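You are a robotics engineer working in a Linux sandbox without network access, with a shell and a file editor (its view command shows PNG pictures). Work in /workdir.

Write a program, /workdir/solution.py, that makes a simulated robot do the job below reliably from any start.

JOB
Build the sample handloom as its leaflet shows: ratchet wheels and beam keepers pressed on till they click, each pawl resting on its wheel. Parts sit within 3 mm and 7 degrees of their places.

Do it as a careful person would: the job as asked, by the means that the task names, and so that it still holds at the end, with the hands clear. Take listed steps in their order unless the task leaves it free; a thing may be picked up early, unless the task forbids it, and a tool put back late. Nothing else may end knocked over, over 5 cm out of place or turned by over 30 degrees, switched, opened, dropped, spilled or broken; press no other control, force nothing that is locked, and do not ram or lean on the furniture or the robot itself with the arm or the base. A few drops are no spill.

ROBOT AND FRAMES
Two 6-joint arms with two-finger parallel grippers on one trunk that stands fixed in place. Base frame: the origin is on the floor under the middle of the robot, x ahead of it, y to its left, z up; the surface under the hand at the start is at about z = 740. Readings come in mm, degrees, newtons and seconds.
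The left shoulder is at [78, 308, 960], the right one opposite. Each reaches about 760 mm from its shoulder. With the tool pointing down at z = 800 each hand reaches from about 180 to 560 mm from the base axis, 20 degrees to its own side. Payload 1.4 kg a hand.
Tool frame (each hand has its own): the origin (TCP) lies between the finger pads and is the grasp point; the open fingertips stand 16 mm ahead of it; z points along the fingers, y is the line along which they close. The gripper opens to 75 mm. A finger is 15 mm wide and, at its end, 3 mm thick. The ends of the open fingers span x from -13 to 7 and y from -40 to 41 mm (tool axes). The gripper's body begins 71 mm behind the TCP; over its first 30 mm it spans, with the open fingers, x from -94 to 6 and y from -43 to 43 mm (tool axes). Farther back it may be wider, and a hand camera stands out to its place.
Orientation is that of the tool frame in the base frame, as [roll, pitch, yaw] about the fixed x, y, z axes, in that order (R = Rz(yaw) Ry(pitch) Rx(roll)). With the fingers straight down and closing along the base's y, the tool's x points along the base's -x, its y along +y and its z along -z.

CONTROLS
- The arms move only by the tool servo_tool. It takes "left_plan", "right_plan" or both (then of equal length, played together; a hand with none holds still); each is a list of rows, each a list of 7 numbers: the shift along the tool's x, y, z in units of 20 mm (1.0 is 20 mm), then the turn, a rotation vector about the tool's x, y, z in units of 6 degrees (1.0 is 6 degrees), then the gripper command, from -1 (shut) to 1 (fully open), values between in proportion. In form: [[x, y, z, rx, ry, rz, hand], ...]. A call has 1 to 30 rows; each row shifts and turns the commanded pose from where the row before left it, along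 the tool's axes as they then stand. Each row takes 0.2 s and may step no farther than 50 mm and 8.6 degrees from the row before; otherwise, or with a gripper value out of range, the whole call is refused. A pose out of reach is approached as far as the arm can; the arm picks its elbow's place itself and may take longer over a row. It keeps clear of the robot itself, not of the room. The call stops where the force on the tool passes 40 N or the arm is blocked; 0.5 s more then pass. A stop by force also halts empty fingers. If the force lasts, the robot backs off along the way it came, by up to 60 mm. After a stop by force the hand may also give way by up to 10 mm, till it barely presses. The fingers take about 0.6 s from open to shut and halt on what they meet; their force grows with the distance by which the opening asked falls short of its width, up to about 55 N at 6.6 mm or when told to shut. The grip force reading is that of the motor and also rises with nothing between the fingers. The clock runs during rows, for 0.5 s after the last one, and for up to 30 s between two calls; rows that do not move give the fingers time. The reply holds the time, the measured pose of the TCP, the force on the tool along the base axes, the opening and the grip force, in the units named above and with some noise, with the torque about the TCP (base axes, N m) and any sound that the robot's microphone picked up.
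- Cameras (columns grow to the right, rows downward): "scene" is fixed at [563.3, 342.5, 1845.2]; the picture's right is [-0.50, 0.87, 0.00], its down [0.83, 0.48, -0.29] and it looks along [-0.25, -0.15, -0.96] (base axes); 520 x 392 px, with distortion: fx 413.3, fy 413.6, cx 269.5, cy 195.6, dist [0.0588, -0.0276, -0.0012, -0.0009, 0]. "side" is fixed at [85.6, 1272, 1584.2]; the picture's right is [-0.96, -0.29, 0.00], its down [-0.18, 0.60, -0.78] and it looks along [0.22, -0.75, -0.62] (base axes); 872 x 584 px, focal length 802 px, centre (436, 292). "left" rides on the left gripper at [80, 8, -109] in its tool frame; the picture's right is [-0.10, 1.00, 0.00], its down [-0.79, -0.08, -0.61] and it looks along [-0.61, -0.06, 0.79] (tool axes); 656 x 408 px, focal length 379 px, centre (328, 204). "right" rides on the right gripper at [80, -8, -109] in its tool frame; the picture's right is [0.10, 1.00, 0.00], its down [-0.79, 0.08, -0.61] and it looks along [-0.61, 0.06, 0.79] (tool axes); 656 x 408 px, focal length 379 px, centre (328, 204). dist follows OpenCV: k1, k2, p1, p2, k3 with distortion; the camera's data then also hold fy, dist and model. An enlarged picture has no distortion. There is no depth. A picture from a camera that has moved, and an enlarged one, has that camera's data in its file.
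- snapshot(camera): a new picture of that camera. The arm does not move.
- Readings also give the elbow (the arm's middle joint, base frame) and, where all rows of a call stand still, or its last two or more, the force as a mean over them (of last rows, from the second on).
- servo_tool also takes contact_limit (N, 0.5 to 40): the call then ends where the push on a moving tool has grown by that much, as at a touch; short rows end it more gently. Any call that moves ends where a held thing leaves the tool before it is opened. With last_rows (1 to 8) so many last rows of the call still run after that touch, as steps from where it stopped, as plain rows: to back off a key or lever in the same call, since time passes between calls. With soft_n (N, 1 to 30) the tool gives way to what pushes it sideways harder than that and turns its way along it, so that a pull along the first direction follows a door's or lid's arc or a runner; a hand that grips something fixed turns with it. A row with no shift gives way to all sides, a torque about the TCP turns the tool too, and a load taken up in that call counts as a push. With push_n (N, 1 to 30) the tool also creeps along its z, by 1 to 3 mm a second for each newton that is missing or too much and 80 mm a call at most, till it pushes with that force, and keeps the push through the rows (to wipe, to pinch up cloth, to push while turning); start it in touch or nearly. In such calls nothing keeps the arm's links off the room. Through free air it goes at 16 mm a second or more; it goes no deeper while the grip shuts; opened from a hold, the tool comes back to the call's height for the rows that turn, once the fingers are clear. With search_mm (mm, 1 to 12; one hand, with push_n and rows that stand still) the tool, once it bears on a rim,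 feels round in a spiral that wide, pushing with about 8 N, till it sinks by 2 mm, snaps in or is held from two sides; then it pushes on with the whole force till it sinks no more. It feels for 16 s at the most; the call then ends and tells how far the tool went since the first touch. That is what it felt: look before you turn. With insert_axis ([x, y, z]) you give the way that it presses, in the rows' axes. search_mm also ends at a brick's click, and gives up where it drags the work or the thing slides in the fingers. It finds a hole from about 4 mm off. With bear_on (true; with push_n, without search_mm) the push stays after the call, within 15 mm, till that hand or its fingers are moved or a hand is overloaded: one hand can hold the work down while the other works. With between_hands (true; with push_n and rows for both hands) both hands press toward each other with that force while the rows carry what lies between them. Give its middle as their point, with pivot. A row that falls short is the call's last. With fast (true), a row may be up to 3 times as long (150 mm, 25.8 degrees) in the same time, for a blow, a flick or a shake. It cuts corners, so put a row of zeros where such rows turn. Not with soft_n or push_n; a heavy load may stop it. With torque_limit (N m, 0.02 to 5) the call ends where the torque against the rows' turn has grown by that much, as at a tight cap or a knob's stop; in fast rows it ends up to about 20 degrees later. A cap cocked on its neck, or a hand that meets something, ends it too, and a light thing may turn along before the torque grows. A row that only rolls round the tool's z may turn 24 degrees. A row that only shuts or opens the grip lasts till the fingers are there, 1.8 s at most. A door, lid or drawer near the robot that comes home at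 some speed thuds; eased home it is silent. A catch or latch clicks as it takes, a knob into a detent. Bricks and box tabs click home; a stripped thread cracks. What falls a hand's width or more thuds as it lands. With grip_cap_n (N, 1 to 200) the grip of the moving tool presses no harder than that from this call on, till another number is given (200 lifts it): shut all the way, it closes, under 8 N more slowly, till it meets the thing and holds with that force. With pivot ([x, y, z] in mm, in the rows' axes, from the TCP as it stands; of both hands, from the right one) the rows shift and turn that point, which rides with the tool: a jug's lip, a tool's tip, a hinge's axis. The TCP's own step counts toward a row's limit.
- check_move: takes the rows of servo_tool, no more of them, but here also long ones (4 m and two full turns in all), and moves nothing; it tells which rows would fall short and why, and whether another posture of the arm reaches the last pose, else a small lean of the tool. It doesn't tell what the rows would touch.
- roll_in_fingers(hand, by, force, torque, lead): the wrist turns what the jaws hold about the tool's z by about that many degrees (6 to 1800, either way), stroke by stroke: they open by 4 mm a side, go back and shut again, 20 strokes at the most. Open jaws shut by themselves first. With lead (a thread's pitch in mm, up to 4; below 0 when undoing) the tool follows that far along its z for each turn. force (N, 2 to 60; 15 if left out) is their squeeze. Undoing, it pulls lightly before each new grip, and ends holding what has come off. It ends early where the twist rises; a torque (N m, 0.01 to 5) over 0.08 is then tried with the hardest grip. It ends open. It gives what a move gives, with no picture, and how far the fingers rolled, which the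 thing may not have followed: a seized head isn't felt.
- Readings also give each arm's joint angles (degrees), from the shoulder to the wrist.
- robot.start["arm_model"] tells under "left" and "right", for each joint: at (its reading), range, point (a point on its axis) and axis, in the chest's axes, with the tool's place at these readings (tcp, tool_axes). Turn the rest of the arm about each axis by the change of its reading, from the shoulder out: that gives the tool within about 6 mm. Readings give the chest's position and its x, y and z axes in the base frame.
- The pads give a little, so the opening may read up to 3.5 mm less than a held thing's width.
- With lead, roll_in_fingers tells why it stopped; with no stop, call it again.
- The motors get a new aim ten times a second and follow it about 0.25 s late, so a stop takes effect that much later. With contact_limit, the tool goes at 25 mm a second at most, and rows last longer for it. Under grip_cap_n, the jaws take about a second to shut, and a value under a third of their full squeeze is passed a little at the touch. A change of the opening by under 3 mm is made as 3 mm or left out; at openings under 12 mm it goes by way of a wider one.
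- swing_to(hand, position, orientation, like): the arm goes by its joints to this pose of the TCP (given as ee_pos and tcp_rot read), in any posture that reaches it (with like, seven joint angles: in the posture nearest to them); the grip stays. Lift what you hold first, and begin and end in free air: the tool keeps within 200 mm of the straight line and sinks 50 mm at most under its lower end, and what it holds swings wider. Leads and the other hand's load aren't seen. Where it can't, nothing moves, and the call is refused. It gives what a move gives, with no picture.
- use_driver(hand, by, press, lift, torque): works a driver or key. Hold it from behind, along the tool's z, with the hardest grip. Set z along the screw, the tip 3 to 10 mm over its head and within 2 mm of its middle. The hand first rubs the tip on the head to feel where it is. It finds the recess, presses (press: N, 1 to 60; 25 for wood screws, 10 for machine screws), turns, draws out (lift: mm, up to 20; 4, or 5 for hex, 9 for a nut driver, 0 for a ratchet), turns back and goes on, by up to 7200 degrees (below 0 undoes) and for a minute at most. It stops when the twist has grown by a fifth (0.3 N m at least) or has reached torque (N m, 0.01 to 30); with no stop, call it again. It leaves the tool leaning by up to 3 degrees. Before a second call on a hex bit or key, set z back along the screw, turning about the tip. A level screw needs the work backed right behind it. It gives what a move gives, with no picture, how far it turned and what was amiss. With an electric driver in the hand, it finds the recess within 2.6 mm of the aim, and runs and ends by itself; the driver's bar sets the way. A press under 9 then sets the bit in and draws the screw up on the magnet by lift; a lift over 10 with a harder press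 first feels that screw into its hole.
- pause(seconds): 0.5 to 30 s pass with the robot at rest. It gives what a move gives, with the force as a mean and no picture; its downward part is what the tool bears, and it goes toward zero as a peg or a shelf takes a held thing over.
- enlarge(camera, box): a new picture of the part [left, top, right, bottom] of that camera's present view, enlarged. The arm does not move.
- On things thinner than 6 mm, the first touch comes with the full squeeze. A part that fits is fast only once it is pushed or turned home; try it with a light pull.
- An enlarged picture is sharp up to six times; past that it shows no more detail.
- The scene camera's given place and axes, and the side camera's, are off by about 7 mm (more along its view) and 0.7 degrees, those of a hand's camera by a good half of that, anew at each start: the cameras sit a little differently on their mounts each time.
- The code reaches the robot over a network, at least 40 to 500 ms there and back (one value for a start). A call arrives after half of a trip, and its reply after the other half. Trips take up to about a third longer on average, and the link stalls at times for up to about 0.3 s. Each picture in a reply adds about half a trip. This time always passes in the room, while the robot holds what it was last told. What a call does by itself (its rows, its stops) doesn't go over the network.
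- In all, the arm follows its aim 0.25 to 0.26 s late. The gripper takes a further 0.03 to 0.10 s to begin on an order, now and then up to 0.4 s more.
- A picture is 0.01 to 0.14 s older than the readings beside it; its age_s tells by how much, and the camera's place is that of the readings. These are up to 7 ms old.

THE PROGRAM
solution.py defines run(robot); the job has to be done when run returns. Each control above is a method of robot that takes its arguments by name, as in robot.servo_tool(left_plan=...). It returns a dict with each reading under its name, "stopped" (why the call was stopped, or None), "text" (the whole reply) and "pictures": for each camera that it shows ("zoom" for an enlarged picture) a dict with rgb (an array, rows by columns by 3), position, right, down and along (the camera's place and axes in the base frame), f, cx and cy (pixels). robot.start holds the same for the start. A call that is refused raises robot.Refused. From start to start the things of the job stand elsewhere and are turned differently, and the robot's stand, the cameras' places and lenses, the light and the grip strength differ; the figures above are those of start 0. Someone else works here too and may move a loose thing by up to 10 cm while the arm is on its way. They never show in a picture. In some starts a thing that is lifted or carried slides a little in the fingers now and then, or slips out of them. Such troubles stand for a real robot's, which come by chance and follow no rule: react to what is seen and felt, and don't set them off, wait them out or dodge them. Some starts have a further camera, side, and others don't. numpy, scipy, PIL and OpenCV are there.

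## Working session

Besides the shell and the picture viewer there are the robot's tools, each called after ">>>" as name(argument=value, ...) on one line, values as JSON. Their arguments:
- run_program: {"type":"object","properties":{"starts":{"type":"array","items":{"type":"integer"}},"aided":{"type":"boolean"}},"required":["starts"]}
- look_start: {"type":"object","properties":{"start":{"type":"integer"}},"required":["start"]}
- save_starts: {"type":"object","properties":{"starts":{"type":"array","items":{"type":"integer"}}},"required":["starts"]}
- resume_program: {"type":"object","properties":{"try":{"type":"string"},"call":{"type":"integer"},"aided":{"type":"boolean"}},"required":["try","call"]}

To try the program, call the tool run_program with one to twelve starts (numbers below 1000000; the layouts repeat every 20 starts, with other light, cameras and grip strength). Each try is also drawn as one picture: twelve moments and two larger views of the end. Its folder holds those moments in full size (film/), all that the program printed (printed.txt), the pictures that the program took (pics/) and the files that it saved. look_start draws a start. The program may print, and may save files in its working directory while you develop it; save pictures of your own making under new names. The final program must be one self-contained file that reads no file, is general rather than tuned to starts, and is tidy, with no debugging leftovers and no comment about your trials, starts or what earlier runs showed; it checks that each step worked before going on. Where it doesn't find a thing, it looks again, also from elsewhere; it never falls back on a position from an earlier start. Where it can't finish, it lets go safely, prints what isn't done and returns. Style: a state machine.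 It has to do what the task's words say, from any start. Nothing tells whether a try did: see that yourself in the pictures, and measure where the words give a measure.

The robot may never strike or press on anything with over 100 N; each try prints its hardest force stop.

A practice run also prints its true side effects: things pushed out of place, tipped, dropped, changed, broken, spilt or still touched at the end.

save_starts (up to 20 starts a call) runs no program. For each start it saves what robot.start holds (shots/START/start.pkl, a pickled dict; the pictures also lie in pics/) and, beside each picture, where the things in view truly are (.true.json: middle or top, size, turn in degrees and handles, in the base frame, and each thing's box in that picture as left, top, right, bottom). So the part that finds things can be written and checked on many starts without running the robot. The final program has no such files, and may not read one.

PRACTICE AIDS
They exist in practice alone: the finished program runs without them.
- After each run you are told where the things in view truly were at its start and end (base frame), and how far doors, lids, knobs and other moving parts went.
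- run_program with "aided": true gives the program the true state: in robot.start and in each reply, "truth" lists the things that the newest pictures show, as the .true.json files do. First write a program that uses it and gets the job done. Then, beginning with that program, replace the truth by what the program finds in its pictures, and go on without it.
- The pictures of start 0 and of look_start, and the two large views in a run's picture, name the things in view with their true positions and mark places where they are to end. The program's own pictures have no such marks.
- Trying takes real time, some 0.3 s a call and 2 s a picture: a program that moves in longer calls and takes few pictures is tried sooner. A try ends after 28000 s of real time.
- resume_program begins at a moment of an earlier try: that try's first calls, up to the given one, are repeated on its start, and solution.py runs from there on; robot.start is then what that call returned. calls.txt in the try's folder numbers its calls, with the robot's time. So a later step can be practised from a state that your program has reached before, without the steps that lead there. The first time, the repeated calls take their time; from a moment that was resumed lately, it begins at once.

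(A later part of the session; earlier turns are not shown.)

View /workdir/v/scenes0.png

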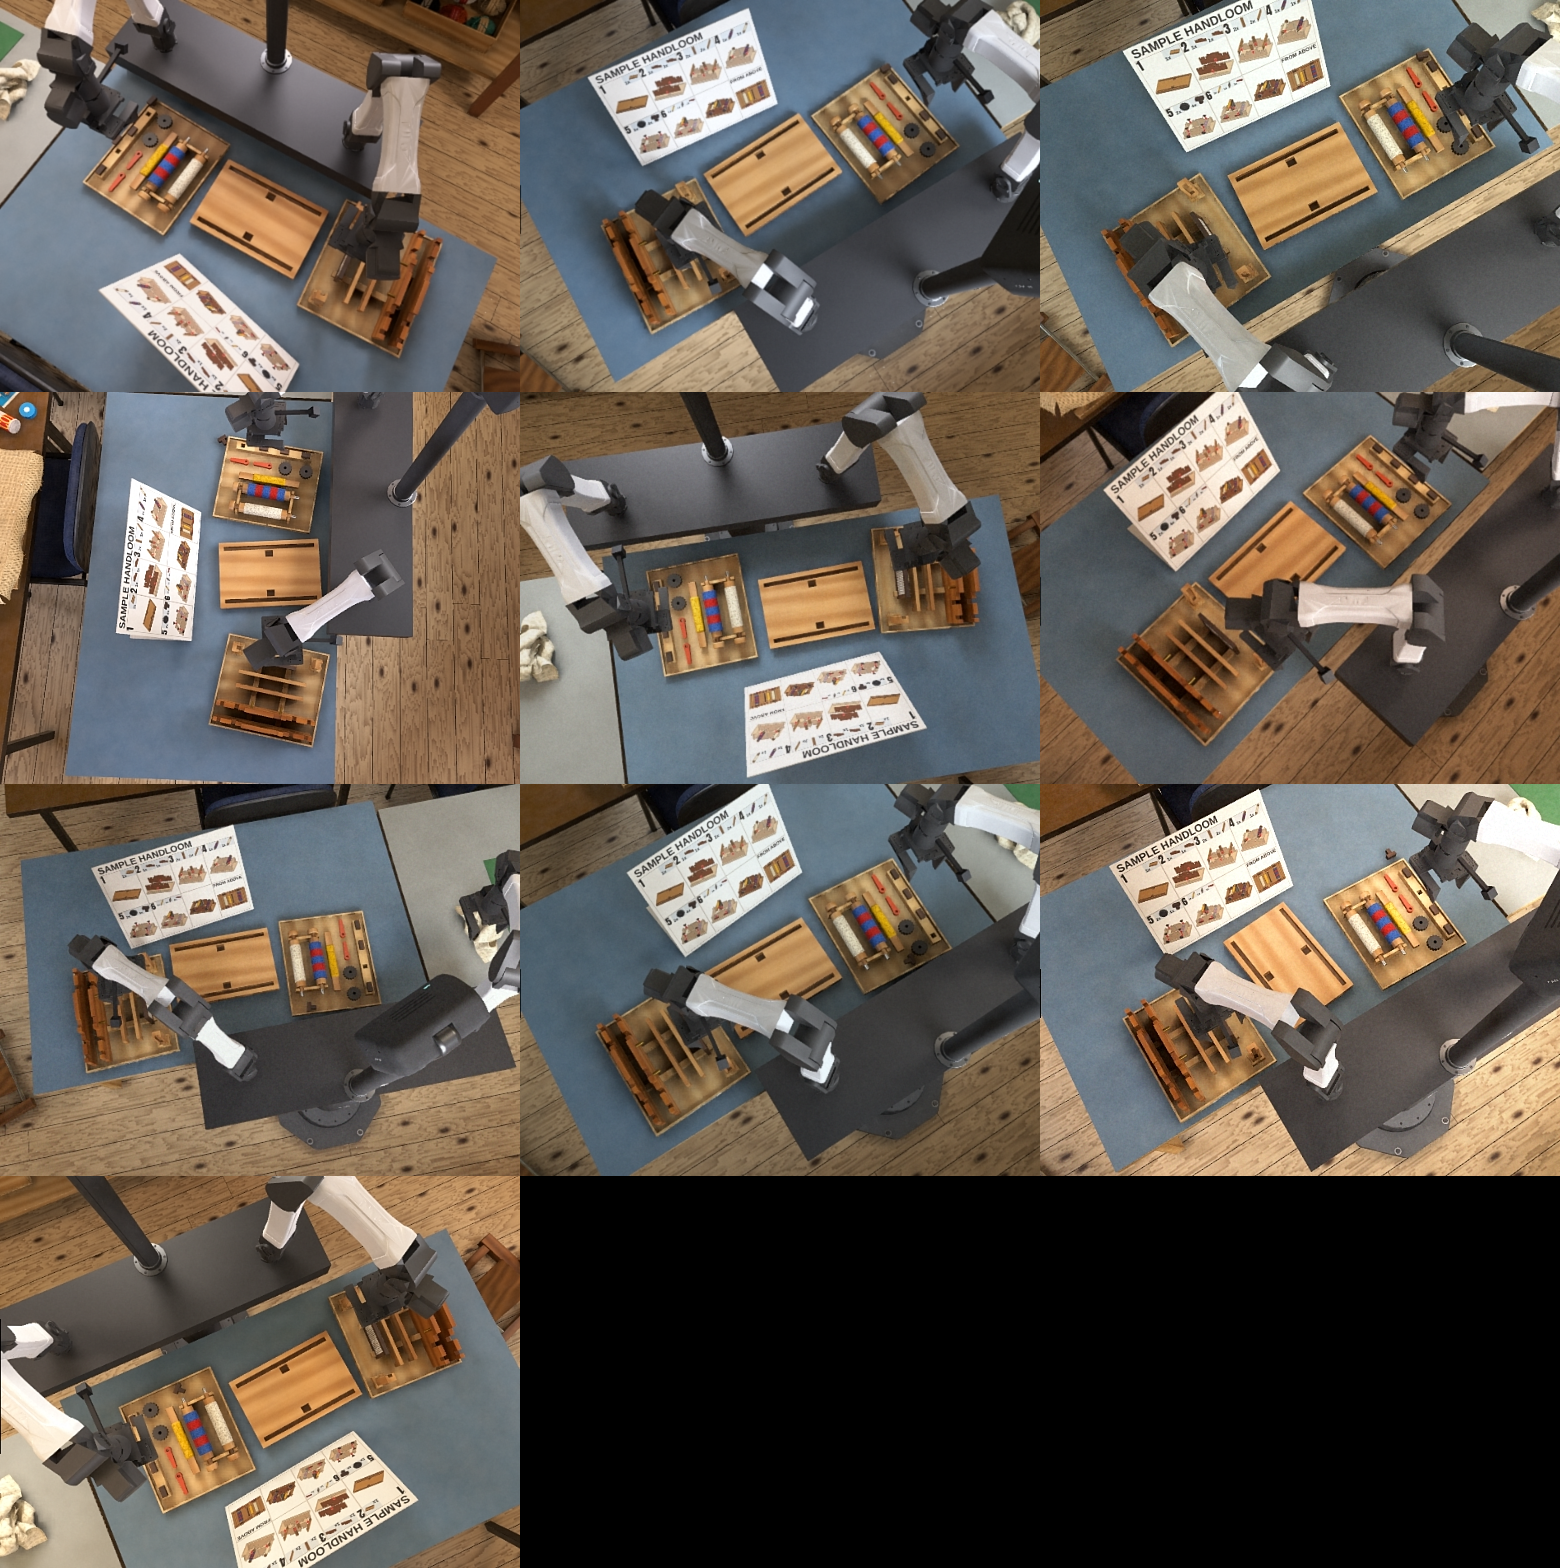

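View /workdir/v/scenes1.png

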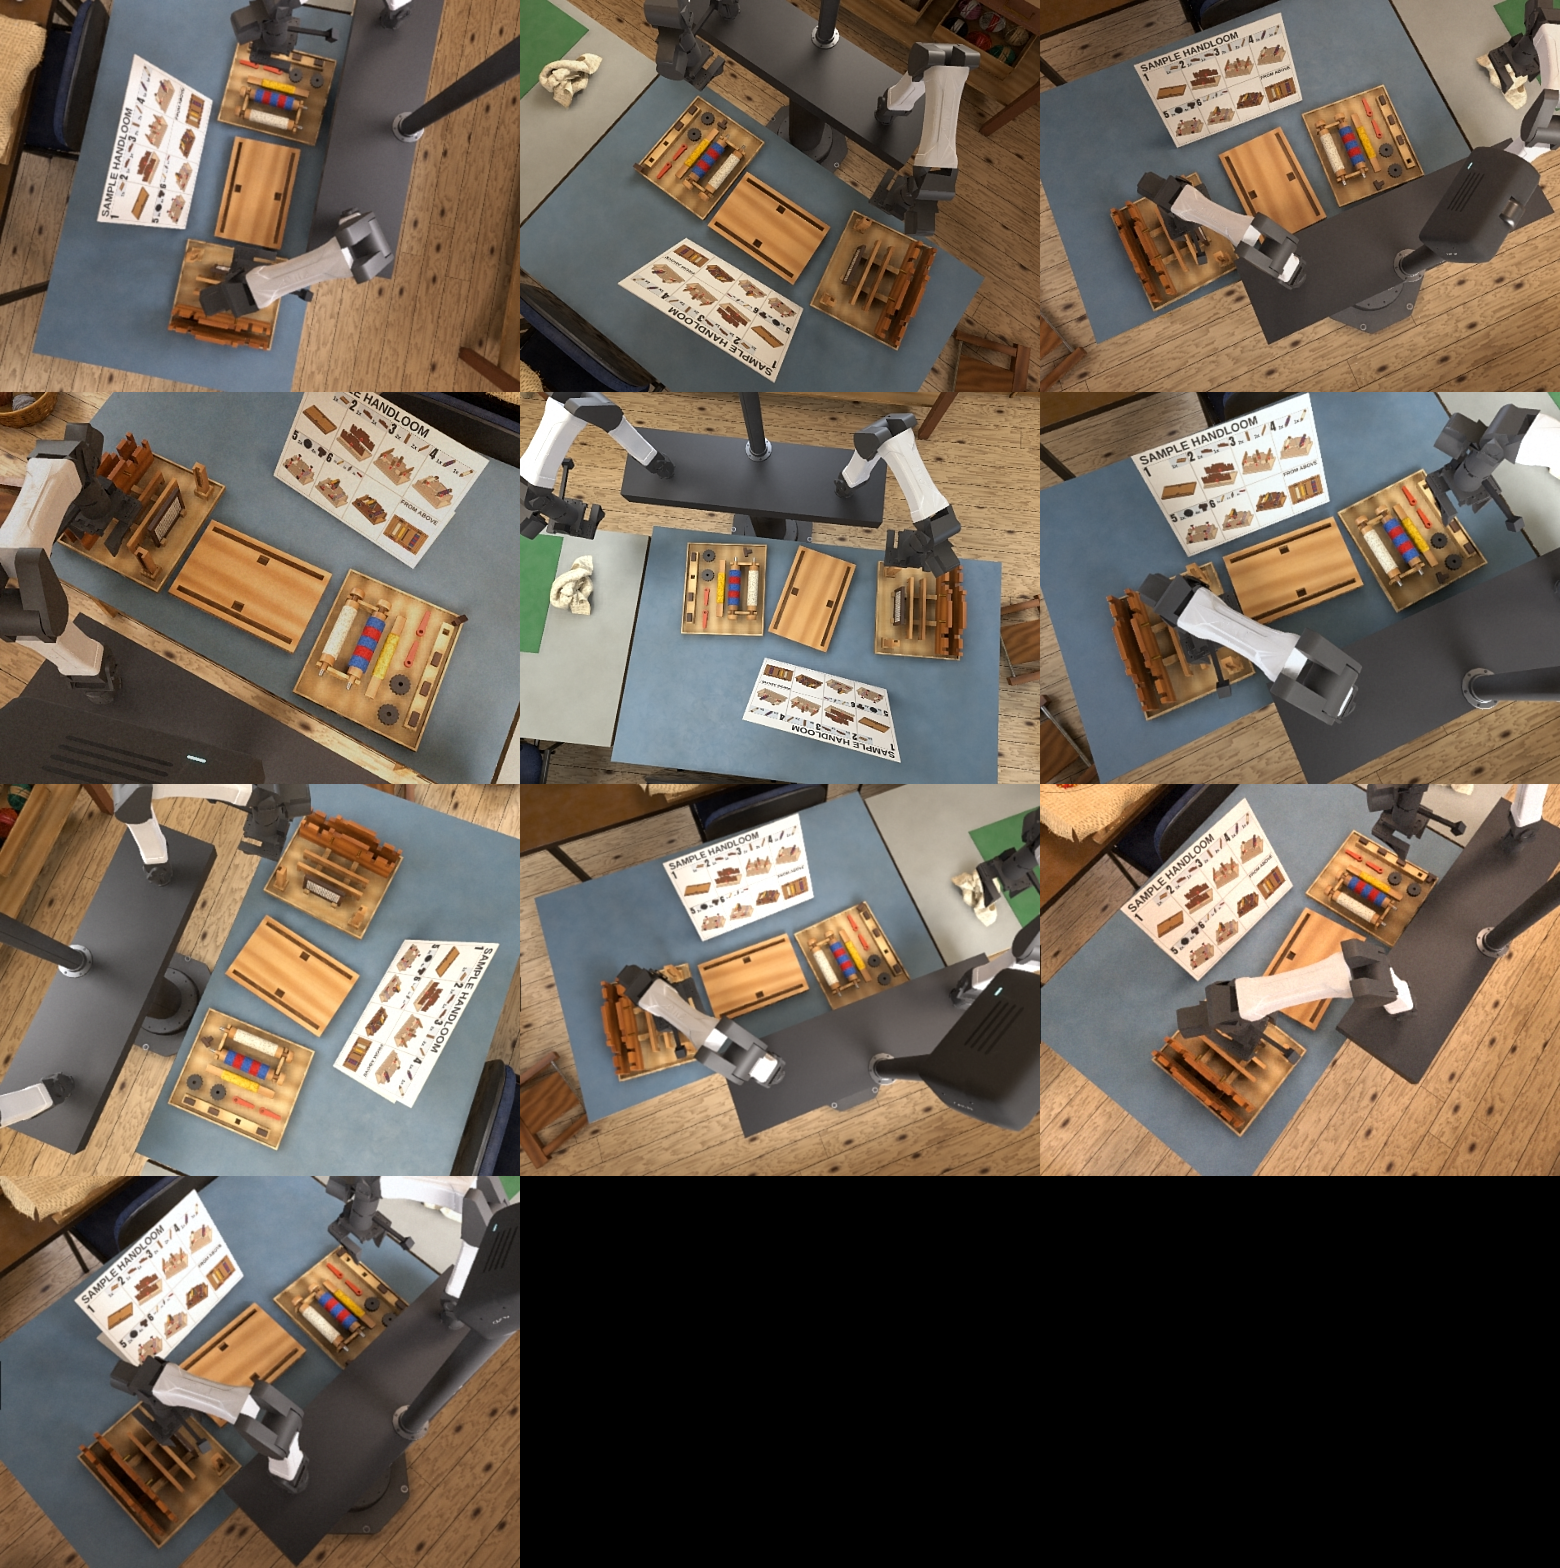

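```bash
cd /workdir; python3 -c "
import json,glob
for i in range(20):
    seen={}
    for f in glob.glob(f'shots/{i}/pics/*.true.json'):
        for t in json.load(open(f))['things']:
            seen[(t['name'],tuple(t['centre']))]=t
    print('start',i)
    for k in sorted(seen):
        t=seen[k]
        if i<2 or t['name'] in('loom base','beam keeper','plain loom side','pinned loom side','ratchet wheel','cloth beam'): print('   ',t['name'],t['centre'],t['size'] if i<2 else '',t['yaw'],t['tilt'],t['foot_top_z'], {a:b for a,b in t.items() if a not in('name','centre','size','yaw','tilt','foot_top_z','box')})
"
cat > solution.py <<'E'
import numpy as np, cv2
def proj(p,X):
    d=np.array(X,float)-p['position']
    z=d@p['along']
    return p['cx']+p['f']*(d@p['right'])/z, p['cy']+p['f']*(d@p['down'])/z
def run(robot):
    for i,box in enumerate([[560,30,790,180],[620,60,740,140]]):
        pass
    p=robot.start['pictures']['scene']
    for box in [[60,0,270,170],[70,40,160,130],[130,20,220,110],[170,0,260,90],[90,90,180,180],[150,70,240,160],[190,50,280,140],[290,50,440,210],[180,110,330,240]]:
        r=robot.enlarge(camera='scene',box=box)
        print({k:(v.shape if k=='rgb' else v) for k,v in r['pictures']['zoom'].items()})
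    print(r['text'])
    print(r.get('truth'))
    print([a for a in dir(robot) if not a.startswith('_')])
E
```

```text
start 0
    beam keeper [201.0, -278.0, 760.0] [30.0, 15.0, 29.0] 171.0 0 [746.0, 775.0] {}
    beam keeper [312.0, -267.0, 764.0] [30.0, 15.0, 29.0] -3.0 0 [750.0, 779.0] {}
    beam keeper [356.0, -289.0, 765.0] [30.0, 15.0, 29.0] -3.0 1 [750.0, 779.0] {}
    cloth beam [358.0, -59.0, 772.0] [33.0, 33.0, 217.0] -93.0 90 [755.0, 789.0] {}
    cross rail [330.0, 512.0, 771.0] [206.0, 10.0, 44.0] 3.0 0 [749.0, 793.0] {}
    cross rail [333.0, 470.0, 771.0] [206.0, 10.0, 44.0] 3.0 0 [749.0, 793.0] {}
    heddle [335.0, 428.0, 794.0] [123.0, 10.0, 90.0] 3.0 0 [749.0, 839.0] {}
    heddle post [215.0, 397.0, 804.0] [24.0, 20.0, 110.0] -87.0 0 [749.0, 859.0] {}
    heddle post [459.0, 411.0, 804.0] [24.0, 20.0, 110.0] -87.0 0 [749.0, 859.0] {}
    loom base [345.0, 172.0, 751.0] [320.0, 210.0, 22.0] -89.0 0 [740.0, 762.0] {}
    pawl [380.0, -223.0, 751.0] [64.0, 18.0, 10.0] -3.0 0 [746.0, 756.0] {}
    pawl [458.0, -227.0, 751.0] [64.0, 18.0, 10.0] -3.0 0 [746.0, 756.0] {}
    pinned loom side [328.0, 560.0, 801.0] [290.0, 32.0, 105.0] 3.0 0 [749.0, 854.0] {}
    plain loom side [325.0, 614.0, 801.0] [290.0, 12.0, 105.0] 3.0 0 [749.0, 854.0] {}
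    sample shuttle [352.0, -171.0, 755.0] [27.0, 200.0, 19.0] -93.0 0 [746.0, 765.0] {}
    warp beam [355.0, -123.0, 772.0] [39.0, 39.0, 217.0] -93.0 90 [752.0, 792.0] {}
start 1
    beam keeper [278.0, -292.0, 764.0] [30.0, 15.0, 29.0] 5.0 0 [750.0, 779.0] {}
    beam keeper [348.0, -286.0, 764.0] [30.0, 15.0, 29.0] 5.0 0 [750.0, 779.0] {}
    beam keeper [528.0, -278.0, 760.0] [30.0, 15.0, 29.0] 84.0 0 [746.0, 775.0] {}
    cloth beam [366.0, -73.0, 772.0] [33.0, 33.0, 217.0] -85.0 90 [755.0, 789.0] {}
    cross rail [378.0, 464.0, 771.0] [206.0, 10.0, 44.0] -3.0 0 [749.0, 793.0] {}
    cross rail [380.0, 506.0, 771.0] [206.0, 10.0, 44.0] -3.0 0 [749.0, 793.0] {}
    heddle [376.0, 422.0, 794.0] [123.0, 10.0, 90.0] -3.0 0 [749.0, 839.0] {}
    heddle post [253.0, 405.0, 804.0] [24.0, 20.0, 110.0] -93.0 0 [749.0, 859.0] {}
    heddle post [496.0, 392.0, 804.0] [24.0, 20.0, 110.0] -93.0 0 [749.0, 859.0] {}
    loom base [432.0, 161.0, 751.0] [320.0, 210.0, 22.0] -87.0 0 [740.0, 762.0] {}
    pawl [410.0, -232.0, 751.0] [64.0, 18.0, 10.0] 5.0 0 [746.0, 756.0] {}
    pawl [488.0, -226.0, 751.0] [64.0, 18.0, 10.0] 5.0 0 [746.0, 756.0] {}
    pinned loom side [383.0, 554.0, 801.0] [290.0, 32.0, 105.0] -3.0 0 [749.0, 854.0] {}
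    plain loom side [386.0, 608.0, 801.0] [290.0, 12.0, 105.0] -3.0 0 [749.0, 854.0] {}
    sample shuttle [375.0, -185.0, 755.0] [27.0, 200.0, 19.0] -85.0 0 [746.0, 765.0] {}
    warp beam [371.0, -137.0, 772.0] [39.0, 39.0, 217.0] -85.0 90 [752.0, 792.0] {}
start 2
    beam keeper [345.0, -338.0, 764.0]  0.0 0 [750.0, 779.0] {}
    beam keeper [415.0, -338.0, 764.0]  0.0 0 [750.0, 779.0] {}
    beam keeper [596.0, -335.0, 760.0]  72.0 0 [746.0, 775.0] {}
    cloth beam [451.0, -128.0, 772.0]  -90.0 90 [755.0, 789.0] {}
    loom base [451.0, 114.0, 751.0]  -93.0 0 [740.0, 762.0] {}
    pinned loom side [428.0, 505.0, 801.0]  6.0 0 [749.0, 854.0] {}
    plain loom side [423.0, 559.0, 801.0]  6.0 0 [749.0, 854.0] {}
start 3
    beam keeper [243.0, -149.0, 764.0]  -8.0 0 [750.0, 779.0] {}
    beam keeper [313.0, -158.0, 764.0]  -8.0 0 [750.0, 779.0] {}
    beam keeper [382.0, -168.0, 764.0]  -8.0 0 [750.0, 779.0] {}
    cloth beam [375.0, 45.0, 772.0]  -98.0 90 [755.0, 789.0] {}
    loom base [343.0, 245.0, 751.0]  -175.0 0 [740.0, 762.0] {}
    pinned loom side [336.0, 660.0, 801.0]  -9.0 0 [749.0, 854.0] {}
    plain loom side [345.0, 713.0, 801.0]  -9.0 0 [749.0, 854.0] {}
start 4
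    beam keeper [293.0, -247.0, 764.0]  2.0 0 [750.0, 779.0] {}
    beam keeper [363.0, -244.0, 764.0]  2.0 0 [750.0, 779.0] {}
    beam keeper [433.0, -241.0, 764.0]  2.0 0 [750.0, 779.0] {}
    cloth beam [389.0, -33.0, 772.0]  -88.0 90 [755.0, 789.0] {}
    loom base [420.0, 212.0, 751.0]  -89.0 0 [740.0, 762.0] {}
    pinned loom side [393.0, 600.0, 801.0]  -5.0 0 [749.0, 854.0] {}
    plain loom side [397.0, 653.0, 801.0]  -5.0 0 [749.0, 854.0] {}
start 5
    beam keeper [310.0, -137.0, 764.0]  -2.0 0 [750.0, 779.0] {}
    beam keeper [380.0, -139.0, 764.0]  -2.0 0 [750.0, 779.0] {}
    beam keeper [450.0, -142.0, 764.0]  -2.0 0 [750.0, 779.0] {}
    cloth beam [423.0, 69.0, 772.0]  -92.0 90 [755.0, 789.0] {}
    loom base [482.0, 307.0, 751.0]  -89.0 0 [740.0, 762.0] {}
    pinned loom side [438.0, 687.0, 801.0]  2.0 0 [749.0, 854.0] {}
    plain loom side [436.0, 741.0, 801.0]  2.0 0 [749.0, 854.0] {}
start 6
    beam keeper [219.0, 67.0, 753.0]  165.0 90 [746.0, 761.0] {}
    beam keeper [243.0, -121.0, 764.0]  -4.0 0 [750.0, 779.0] {}
    beam keeper [383.0, -130.0, 764.0]  -4.0 0 [750.0, 779.0] {}
    cloth beam [362.0, 82.0, 772.0]  -94.0 90 [755.0, 789.0] {}
    loom base [402.0, 313.0, 751.0]  -90.0 0 [740.0, 762.0] {}
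    pinned loom side [317.0, 692.0, 801.0]  3.0 0 [749.0, 854.0] {}
    plain loom side [315.0, 746.0, 801.0]  3.0 0 [749.0, 854.0] {}
start 7
    beam keeper [214.0, -86.0, 753.0]  -8.0 90 [746.0, 761.0] {}
    beam keeper [305.0, -185.0, 764.0]  -4.0 0 [750.0, 779.0] {}
    beam keeper [375.0, -190.0, 764.0]  -4.0 0 [750.0, 779.0] {}
    cloth beam [355.0, 22.0, 772.0]  -94.0 90 [755.0, 789.0] {}
    loom base [372.0, 260.0, 751.0]  -90.0 0 [740.0, 762.0] {}
    pinned loom side [330.0, 644.0, 801.0]  3.0 0 [749.0, 854.0] {}
    plain loom side [328.0, 698.0, 801.0]  3.0 0 [749.0, 854.0] {}
start 8
    beam keeper [258.0, -231.0, 764.0]  -2.0 0 [750.0, 779.0] {}
    beam keeper [328.0, -234.0, 764.0]  -2.0 0 [750.0, 779.0] {}
    beam keeper [560.0, -247.0, 747.0]  -93.0 90 [740.0, 755.0] {}
    cloth beam [370.0, -25.0, 772.0]  -92.0 90 [755.0, 789.0] {}
    loom base [413.0, 201.0, 751.0]  -174.0 0 [740.0, 762.0] {}
    pinned loom side [352.0, 565.0, 801.0]  1.0 0 [749.0, 854.0] {}
    plain loom side [350.0, 619.0, 801.0]  1.0 0 [749.0, 854.0] {}
start 9
    beam keeper [287.0, -86.0, 753.0]  -46.0 90 [746.0, 761.0] {}
    beam keeper [316.0, -232.0, 764.0]  0.0 0 [750.0, 779.0] {}
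    beam keeper [456.0, -231.0, 764.0]  0.0 0 [750.0, 779.0] {}
    cloth beam [421.0, -21.0, 772.0]  -90.0 90 [755.0, 789.0] {}
    loom base [421.0, 214.0, 751.0]  -86.0 0 [740.0, 762.0] {}
    pinned loom side [387.0, 605.0, 801.0]  -3.0 0 [749.0, 854.0] {}
    plain loom side [389.0, 659.0, 801.0]  -3.0 0 [749.0, 854.0] {}
start 10
    beam keeper [236.0, -173.0, 764.0]  -3.0 0 [750.0, 779.0] {}
    beam keeper [306.0, -177.0, 764.0]  -3.0 0 [750.0, 779.0] {}
    beam keeper [375.0, -181.0, 764.0]  -3.0 0 [750.0, 779.0] {}
    cloth beam [353.0, 31.0, 772.0]  -93.0 90 [755.0, 789.0] {}
    loom base [343.0, 262.0, 751.0]  -90.0 0 [740.0, 762.0] {}
    pinned loom side [368.0, 643.0, 801.0]  0.0 0 [749.0, 854.0] {}
    plain loom side [368.0, 697.0, 801.0]  0.0 0 [749.0, 854.0] {}
start 11
    beam keeper [377.0, -222.0, 764.0]  0.0 0 [750.0, 779.0] {}
    beam keeper [447.0, -222.0, 764.0]  0.0 0 [750.0, 779.0] {}
    beam keeper [629.0, -237.0, 760.0]  93.0 0 [746.0, 775.0] {}
    cloth beam [483.0, -12.0, 772.0]  -90.0 90 [755.0, 789.0] {}
    loom base [536.0, 208.0, 751.0]  -88.0 0 [740.0, 762.0] {}
    pinned loom side [462.0, 611.0, 801.0]  10.0 0 [749.0, 854.0] {}
    plain loom side [453.0, 665.0, 801.0]  10.0 0 [749.0, 854.0] {}
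start 12
    beam keeper [212.0, -51.0, 753.0]  -176.0 90 [746.0, 761.0] {}
    beam keeper [309.0, -166.0, 764.0]  -3.0 0 [750.0, 779.0] {}
    beam keeper [379.0, -170.0, 764.0]  -3.0 0 [750.0, 779.0] {}
    cloth beam [356.0, 41.0, 772.0]  -93.0 90 [755.0, 789.0] {}
    loom base [341.0, 250.0, 751.0]  -178.0 0 [740.0, 762.0] {}
    pinned loom side [305.0, 628.0, 801.0]  4.0 0 [749.0, 854.0] {}
    plain loom side [301.0, 682.0, 801.0]  4.0 0 [749.0, 854.0] {}
start 13
    beam keeper [309.0, -271.0, 764.0]  2.0 0 [750.0, 779.0] {}
    beam keeper [379.0, -268.0, 764.0]  2.0 0 [750.0, 779.0] {}
    beam keeper [449.0, -265.0, 764.0]  2.0 0 [750.0, 779.0] {}
    cloth beam [405.0, -57.0, 772.0]  -88.0 90 [755.0, 789.0] {}
    loom base [418.0, 177.0, 751.0]  -88.0 0 [740.0, 762.0] {}
    pinned loom side [455.0, 554.0, 801.0]  1.0 0 [749.0, 854.0] {}
    plain loom side [455.0, 608.0, 801.0]  1.0 0 [749.0, 854.0] {}
start 14
    beam keeper [283.0, -7.0, 753.0]  18.0 90 [746.0, 761.0] {}
    beam keeper [326.0, -190.0, 764.0]  5.0 0 [750.0, 779.0] {}
    beam keeper [465.0, -178.0, 764.0]  5.0 0 [750.0, 779.0] {}
    cloth beam [414.0, 28.0, 772.0]  -85.0 90 [755.0, 789.0] {}
    loom base [421.0, 236.0, 751.0]  166.0 0 [740.0, 762.0] {}
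    pinned loom side [419.0, 654.0, 801.0]  2.0 0 [749.0, 854.0] {}
    plain loom side [417.0, 708.0, 801.0]  2.0 0 [749.0, 854.0] {}
start 15
    beam keeper [266.0, -189.0, 764.0]  4.0 0 [750.0, 779.0] {}
    beam keeper [336.0, -184.0, 764.0]  4.0 0 [750.0, 779.0] {}
    beam keeper [406.0, -180.0, 764.0]  4.0 0 [750.0, 779.0] {}
    cloth beam [357.0, 28.0, 772.0]  -86.0 90 [755.0, 789.0] {}
    loom base [409.0, 261.0, 751.0]  -93.0 0 [740.0, 762.0] {}
    pinned loom side [369.0, 647.0, 801.0]  -1.0 0 [749.0, 854.0] {}
    plain loom side [371.0, 701.0, 801.0]  -1.0 0 [749.0, 854.0] {}
start 16
    beam keeper [339.0, -64.0, 753.0]  -30.0 90 [746.0, 761.0] {}
    beam keeper [360.0, -230.0, 764.0]  0.0 0 [750.0, 779.0] {}
    beam keeper [430.0, -231.0, 764.0]  0.0 0 [750.0, 779.0] {}
    cloth beam [467.0, -21.0, 772.0]  -90.0 90 [755.0, 789.0] {}
    loom base [490.0, 195.0, 751.0]  -12.0 0 [740.0, 762.0] {}
    pinned loom side [498.0, 578.0, 801.0]  -6.0 0 [749.0, 854.0] {}
    plain loom side [503.0, 632.0, 801.0]  -6.0 0 [749.0, 854.0] {}
start 17
    beam keeper [224.0, -194.0, 764.0]  5.0 0 [750.0, 779.0] {}
    beam keeper [364.0, -183.0, 764.0]  5.0 0 [750.0, 779.0] {}
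    beam keeper [473.0, -173.0, 760.0]  119.0 0 [746.0, 775.0] {}
    cloth beam [312.0, 24.0, 772.0]  -85.0 90 [755.0, 789.0] {}
    loom base [372.0, 260.0, 751.0]  -90.0 0 [740.0, 762.0] {}
    pinned loom side [358.0, 660.0, 801.0]  -6.0 0 [749.0, 854.0] {}
    plain loom side [363.0, 714.0, 801.0]  -6.0 0 [749.0, 854.0] {}
start 18
    beam keeper [198.0, -139.0, 759.0]  0.0 90 [752.0, 767.0] {}
    beam keeper [300.0, -126.0, 764.0]  2.0 0 [750.0, 779.0] {}
    beam keeper [370.0, -124.0, 764.0]  2.0 0 [750.0, 779.0] {}
    cloth beam [329.0, 85.0, 772.0]  -88.0 90 [755.0, 789.0] {}
    loom base [333.0, 317.0, 751.0]  -83.0 0 [740.0, 762.0] {}
    pinned loom side [360.0, 712.0, 801.0]  -2.0 0 [749.0, 854.0] {}
    plain loom side [362.0, 766.0, 801.0]  -2.0 0 [749.0, 854.0] {}
start 19
    beam keeper [176.0, -62.0, 753.0]  174.0 90 [746.0, 761.0] {}
    beam keeper [198.0, -284.0, 764.0]  -3.0 0 [750.0, 779.0] {}
    beam keeper [268.0, -288.0, 764.0]  -3.0 0 [750.0, 779.0] {}
    cloth beam [314.0, -80.0, 772.0]  -93.0 90 [755.0, 789.0] {}
    loom base [401.0, 161.0, 751.0]  -91.0 0 [740.0, 762.0] {}
    pinned loom side [345.0, 552.0, 801.0]  0.0 0 [749.0, 854.0] {}
    plain loom side [345.0, 606.0, 801.0]  0.0 0 [749.0, 854.0] {}
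```

>>> run_program(starts=[1], aided=true)

```text
start 1: the program ran to its end; ended at 2 s after 9 calls; force stops 0; side effects: none; picture: runs/002_start1/film.png
truly, at the start (base frame, mm): loom base middle [432.0, 161.0, 751.0], turned -87.0 degrees; pinned loom side middle [383.0, 554.0, 801.0], turned -3.0 degrees; cross rail middle [380.0, 506.0, 771.0], turned -3.0 degrees; cloth beam middle [366.0, -73.0, 772.0], turned -85.0 degrees; pawl middle [410.0, -232.0, 751.0], turned 5.0 degrees; heddle post middle [253.0, 405.0, 804.0], turned -93.0 degrees; plain loom side middle [386.0, 608.0, 801.0], turned -3.0 degrees; cross rail middle [378.0, 464.0, 771.0], turned -3.0 degrees; warp beam middle [371.0, -137.0, 772.0], turned -85.0 degrees; pawl middle [488.0, -226.0, 751.0], turned 5.0 degrees; heddle post middle [496.0, 392.0, 804.0], turned -93.0 degrees; heddle middle [376.0, 422.0, 794.0], turned -3.0 degrees; sample shuttle middle [375.0, -185.0, 755.0], turned -85.0 degrees; beam keeper middle [278.0, -292.0, 764.0], turned 5.0 degrees; beam keeper middle [348.0, -286.0, 764.0], turned 5.0 degrees; beam keeper middle [528.0, -278.0, 760.0], turned 84.0 degrees
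truly, at the end (base frame, mm): loom base middle [432.0, 161.0, 751.0], turned -87.0 degrees; pinned loom side middle [383.0, 554.0, 801.0], turned -3.0 degrees; cross rail middle [380.0, 506.0, 771.0], turned -3.0 degrees; cloth beam middle [366.0, -73.0, 772.0], turned -85.0 degrees; pawl middle [410.0, -232.0, 751.0], turned 5.0 degrees; heddle post middle [253.0, 405.0, 804.0], turned -93.0 degrees; plain loom side middle [386.0, 608.0, 801.0], turned -3.0 degrees; cross rail middle [378.0, 464.0, 771.0], turned -3.0 degrees; warp beam middle [371.0, -137.0, 772.0], turned -85.0 degrees; pawl middle [488.0, -226.0, 751.0], turned 5.0 degrees; heddle post middle [496.0, 392.0, 804.0], turned -93.0 degrees; heddle middle [376.0, 422.0, 794.0], turned -3.0 degrees; sample shuttle middle [375.0, -185.0, 755.0], turned -85.0 degrees; beam keeper middle [278.0, -292.0, 764.0], turned 5.0 degrees; beam keeper middle [348.0, -286.0, 764.0], turned 5.0 degrees; beam keeper middle [528.0, -278.0, 760.0], turned 84.0 degrees
46,  0.    ]), 'down': array([-0.8274,  0.5026, -0.2507]), 'along': array([ 0.2142, -0.1301, -0.9681]), 'f': 1595.6, 'cx': 303.5, 'cy': 257.6, 'age_s': 0.089, 'rgb': (392, 520, 3)}
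3.02 times; it has an f, cx and cy of its own
[{'name': 'loom base', 'centre': [432.0, 161.0, 751.0], 'size': [320.0, 210.0, 22.0], 'yaw': -87.0, 'tilt': 0, 'foot_top_z': [740.0, 762.0]}, {'name': 'pinned loom side', 'centre': [383.0, 554.0, 801.0], 'size': [290.0, 32.0, 105.0], 'yaw': -3.0, 'tilt': 0, 'foot_top_z': [749.0, 854.0]}, {'name': 'cross rail', 'centre': [380.0, 506.0, 771.0], 'size': [206.0, 10.0, 44.0], 'yaw': -3.0, 'tilt': 0, 'foot_top_z': [749.0, 793.0]}, {'name': 'cloth beam', 'centre': [366.0, -73.0, 772.0], 'size': [33.0, 33.0, 217.0], 'yaw': -85.0, 'tilt': 90, 'foot_top_z': [755.0, 789.0]}, {'name': 'pawl', 'centre': [410.0, -232.0, 751.0], 'size': [64.0, 18.0, 10.0], 'yaw': 5.0, 'tilt': 0, 'foot_top_z': [746.0, 756.0]}, {'name': 'heddle post', 'centre': [253.0, 405.0, 804.0], 'size': [24.0, 20.0, 110.0], 'yaw': -93.0, 'tilt': 0, 'foot_top_z': [749.0, 859.0]}, {'name': 'plain loom side', 'centre': [386.0, 608.0, 801.0], 'size': [290.0, 12.0, 105.0], 'yaw': -3.0, 'tilt': 0, 'foot_top_z': [749.0, 854.0]}, {'name': 'cross rail', 'centre': [378.0, 464.0, 771.0], 'size': [206.0, 10.0, 44.0], 'yaw': -3.0, 'tilt': 0, 'foot_top_z': [749.0, 793.0]}, {'name': 'warp beam', 'centre': [371.0, -137.0, 772.0], 'size': [39.0, 39.0, 217.0], 'yaw': -85.0, 'tilt': 90, 'foot_top_z': [752.0, 792.0]}, {'name': 'pawl', 'centre': [488.0, -226.0, 751.0], 'size': [64.0, 18.0, 10.0], 'yaw': 5.0, 'tilt': 0, 'foot_top_z': [746.0, 756.0]}, {'name': 'heddle post', 'centre': [496.0, 392.0, 804.0], 'size': [24.0, 20.0, 110.0], 'yaw': -93.0, 'tilt': 0, 'foot_top_z': [749.0, 859.0]}, {'name': 'heddle', 'centre': [376.0, 422.0, 794.0], 'size': [123.0, 10.0, 90.0], 'yaw': -3.0, 'tilt': 0, 'foot_top_z': [749.0, 839.0]}, {'name': 'sample shuttle', 'centre': [375.0, -185.0, 755.0], 'size': [27.0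, 200.0, 19.0], 'yaw': -85.0, 'tilt': 0, 'foot_top_z': [746.0, 765.0]}, {'name': 'beam keeper', 'centre': [278.0, -292.0, 764.0], 'size': [30.0, 15.0, 29.0], 'yaw': 5.0, 'tilt': 0, 'foot_top_z': [750.0, 779.0]}, {'name': 'beam keeper', 'centre': [348.0, -286.0, 764.0], 'size': [30.0, 15.0, 29.0], 'yaw': 5.0, 'tilt': 0, 'foot_top_z': [750.0, 779.0]}, {'name': 'beam keeper', 'centre': [528.0, -278.0, 760.0], 'size': [30.0, 15.0, 29.0], 'yaw': 84.0, 'tilt': 0, 'foot_top_z': [746.0, 775.0]}]
['Refused', 'start']
```

```bash
cd /workdir; ls -R runs/002_start1; cat runs/002_start1/calls.txt; python3 -c "
import cv2,glob,numpy as np
fs=sorted(glob.glob('runs/002_start1/pics/*zoom*.png'))
ims=[cv2.resize(cv2.imread(f),(520,392)) for f in fs]
print([cv2.imread(f).shape for f in fs])
cv2.imwrite('v/a.png',np.vstack([np.hstack(ims[r*3:r*3+3]) for r in range(3)]))
"
```

```text
runs/002_start1:
calls.txt
film
film.png
pics
printed.txt
solution.py

runs/002_start1/film:
00_0s.png
01_0s.png
02_0s.png
03_0s.png
04_0s.png
05_0s.png
06_2s.png
07_2s.png
08_2s.png
09_2s.png
10_2s.png
11_2s.png

runs/002_start1/pics:
000_left.json
000_left.png
000_right.json
000_right.png
000_scene.json
000_scene.png
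000_side.json
000_side.png
001_zoom.json
001_zoom.png
002_zoom.json
002_zoom.png
003_zoom.json
003_zoom.png
004_zoom.json
004_zoom.png
005_zoom.json
005_zoom.png
006_zoom.json
006_zoom.png
007_zoom.json
007_zoom.png
008_zoom.json
008_zoom.png
009_zoom.json
009_zoom.png
1 0.1 s enlarge
2 0.4 s enlarge
3 0.6 s enlarge
4 0.9 s enlarge
5 1.1 s enlarge
6 1.4 s enlarge
7 1.6 s enlarge
8 1.8 s enlarge
9 2.1 s enlarge
[(392, 520, 3), (392, 520, 3), (392, 520, 3), (392, 520, 3), (392, 520, 3), (392, 520, 3), (392, 520, 3), (392, 520, 3), (392, 520, 3)]
```

View /workdir/v/a.png

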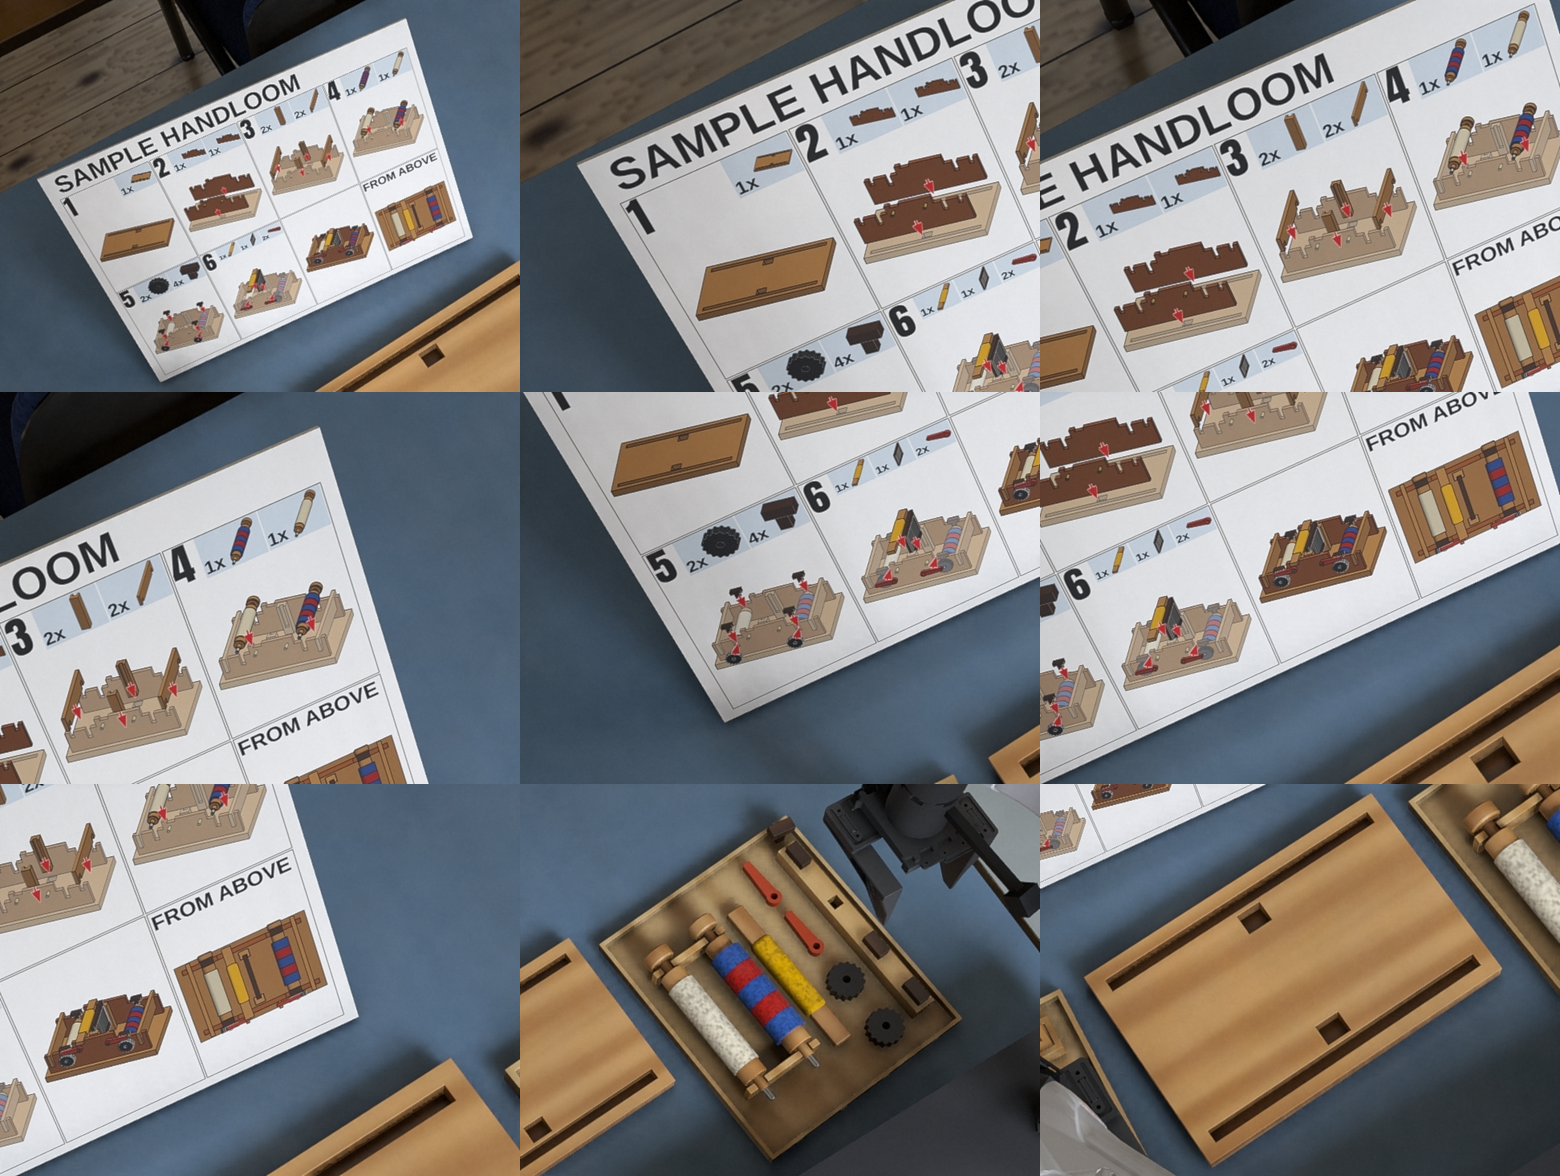

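View /workdir/runs/002_start1/film.png

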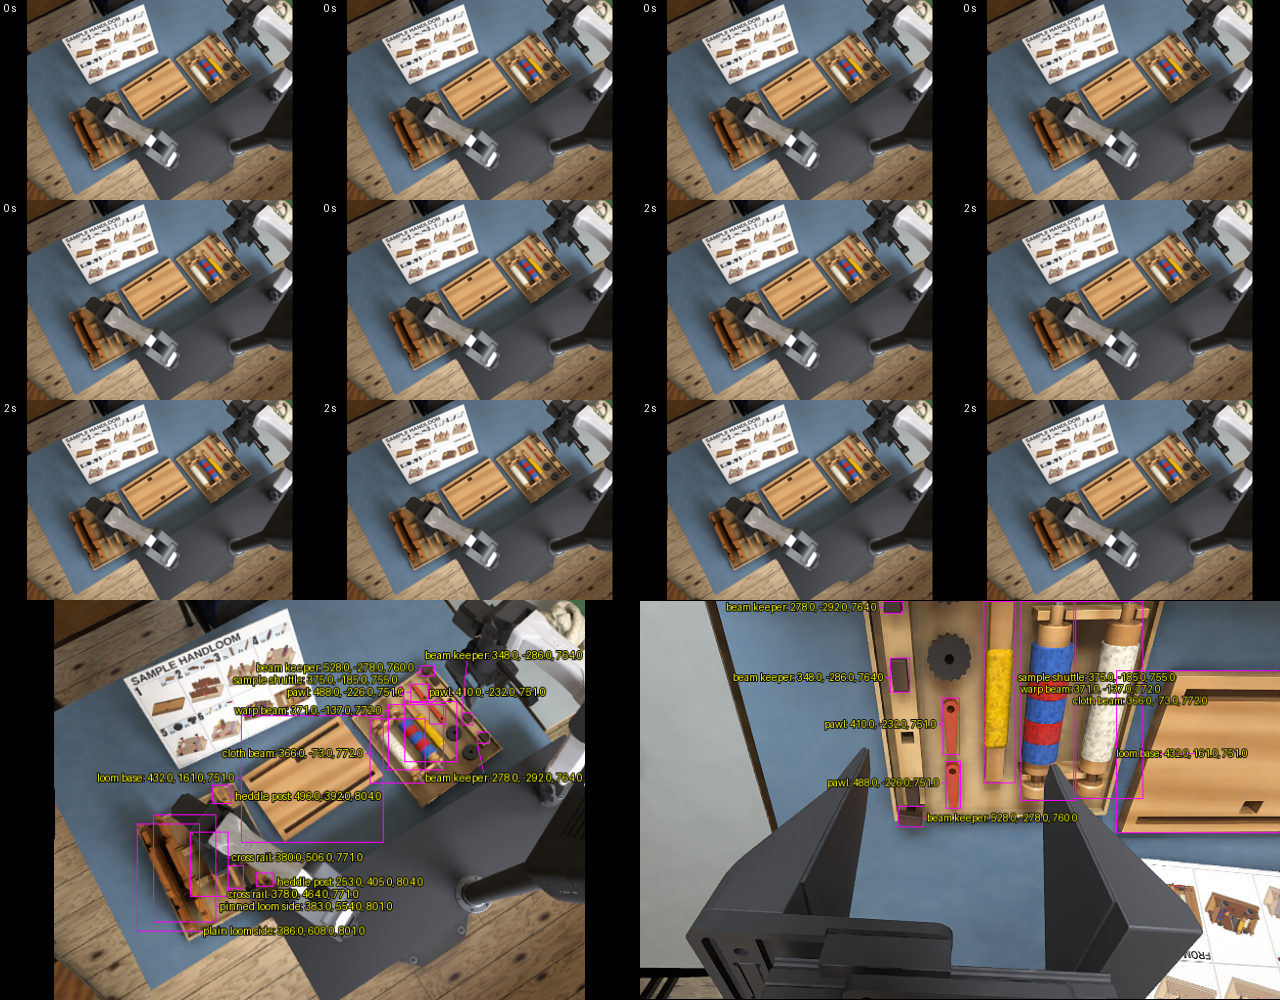

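```bash
cd /workdir; mkdir -p dev; cat > dev/kin0.py <<'E'
import pickle, numpy as np
from scipy.spatial.transform import Rotation as Ro
np.set_printoptions(precision=2,suppress=True,linewidth=150)
for s in (0,5,12):
  d=pickle.load(open(f'shots/{s}/start.pkl','rb'))
  for h in ('left','right'):
    m=d['arm_model'][h]
    idx=[0,1,3,4,5,6]
    P=np.array(m['point'])[idx]; A=np.array(m['axis'])[idx]; q=np.array(m['at'])[idx]
    tcp=np.array(m['tcp']); R=np.array(m['tool_axes']).T
    q0=np.array([0,0,90,90,90,0.])
    for i in range(5,-1,-1):
        r=Ro.from_rotvec(A[i]/np.linalg.norm(A[i])*np.radians(q0[i]-q[i])).as_matrix()
        tcp=P[i]+r@(tcp-P[i]); R=r@R
        for j in range(i+1,6):
            P[j]=P[i]+r@(P[j]-P[i]); A[j]=r@A[j]
    if s==0: print(h,'\n',np.hstack([P,A]),'\n',tcp,'\n',R)
    else: print(h,tcp, np.array(m['tcp'])+d['chest position']-d[h+'_ee_pos'])
E
python3 dev/kin0.py
```

```text
left 
 [[ 60.   300.   -40.9    0.     0.    -1.  ]
 [ 80.01 299.97   0.    -0.     1.     0.  ]
 [ 80.02 300.01 263.96  -0.     1.     0.  ]
 [325.   299.99 323.96  -0.     1.     0.  ]
 [364.54 300.   249.99   1.     0.    -0.  ]
 [324.98 300.03 214.66   0.     0.     1.  ]] 
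 [280.99 300.03  83.72] 
 [[-1. -0. -0.]
 [-0.  1. -0.]
 [ 0. -0. -1.]]
right 
 [[  60.   -300.    -40.9     0.      0.      1.  ]
 [  80.01 -299.98    0.     -0.      1.      0.  ]
 [  80.   -299.97  263.98   -0.      1.      0.  ]
 [ 325.03 -300.    323.95   -0.      1.      0.  ]
 [ 364.53 -300.01  250.04   -1.      0.      0.  ]
 [ 324.97 -300.03  214.74   -0.     -0.     -1.  ]] 
 [ 281.04 -300.01   83.67] 
 [[-1. -0. -0.]
 [-0.  1. -0.]
 [ 0. -0. -1.]]
left [281.02 299.99  83.69] [-0.4 -0.1 -0.1]
right [ 281.   -300.04   83.67] [-0.2 -0.2  0. ]
left [280.93 300.05  83.63] [ 0.  -0.1 -0.1]
right [ 280.98 -299.98   83.74] [-0.1  0.1 -0.1]
```

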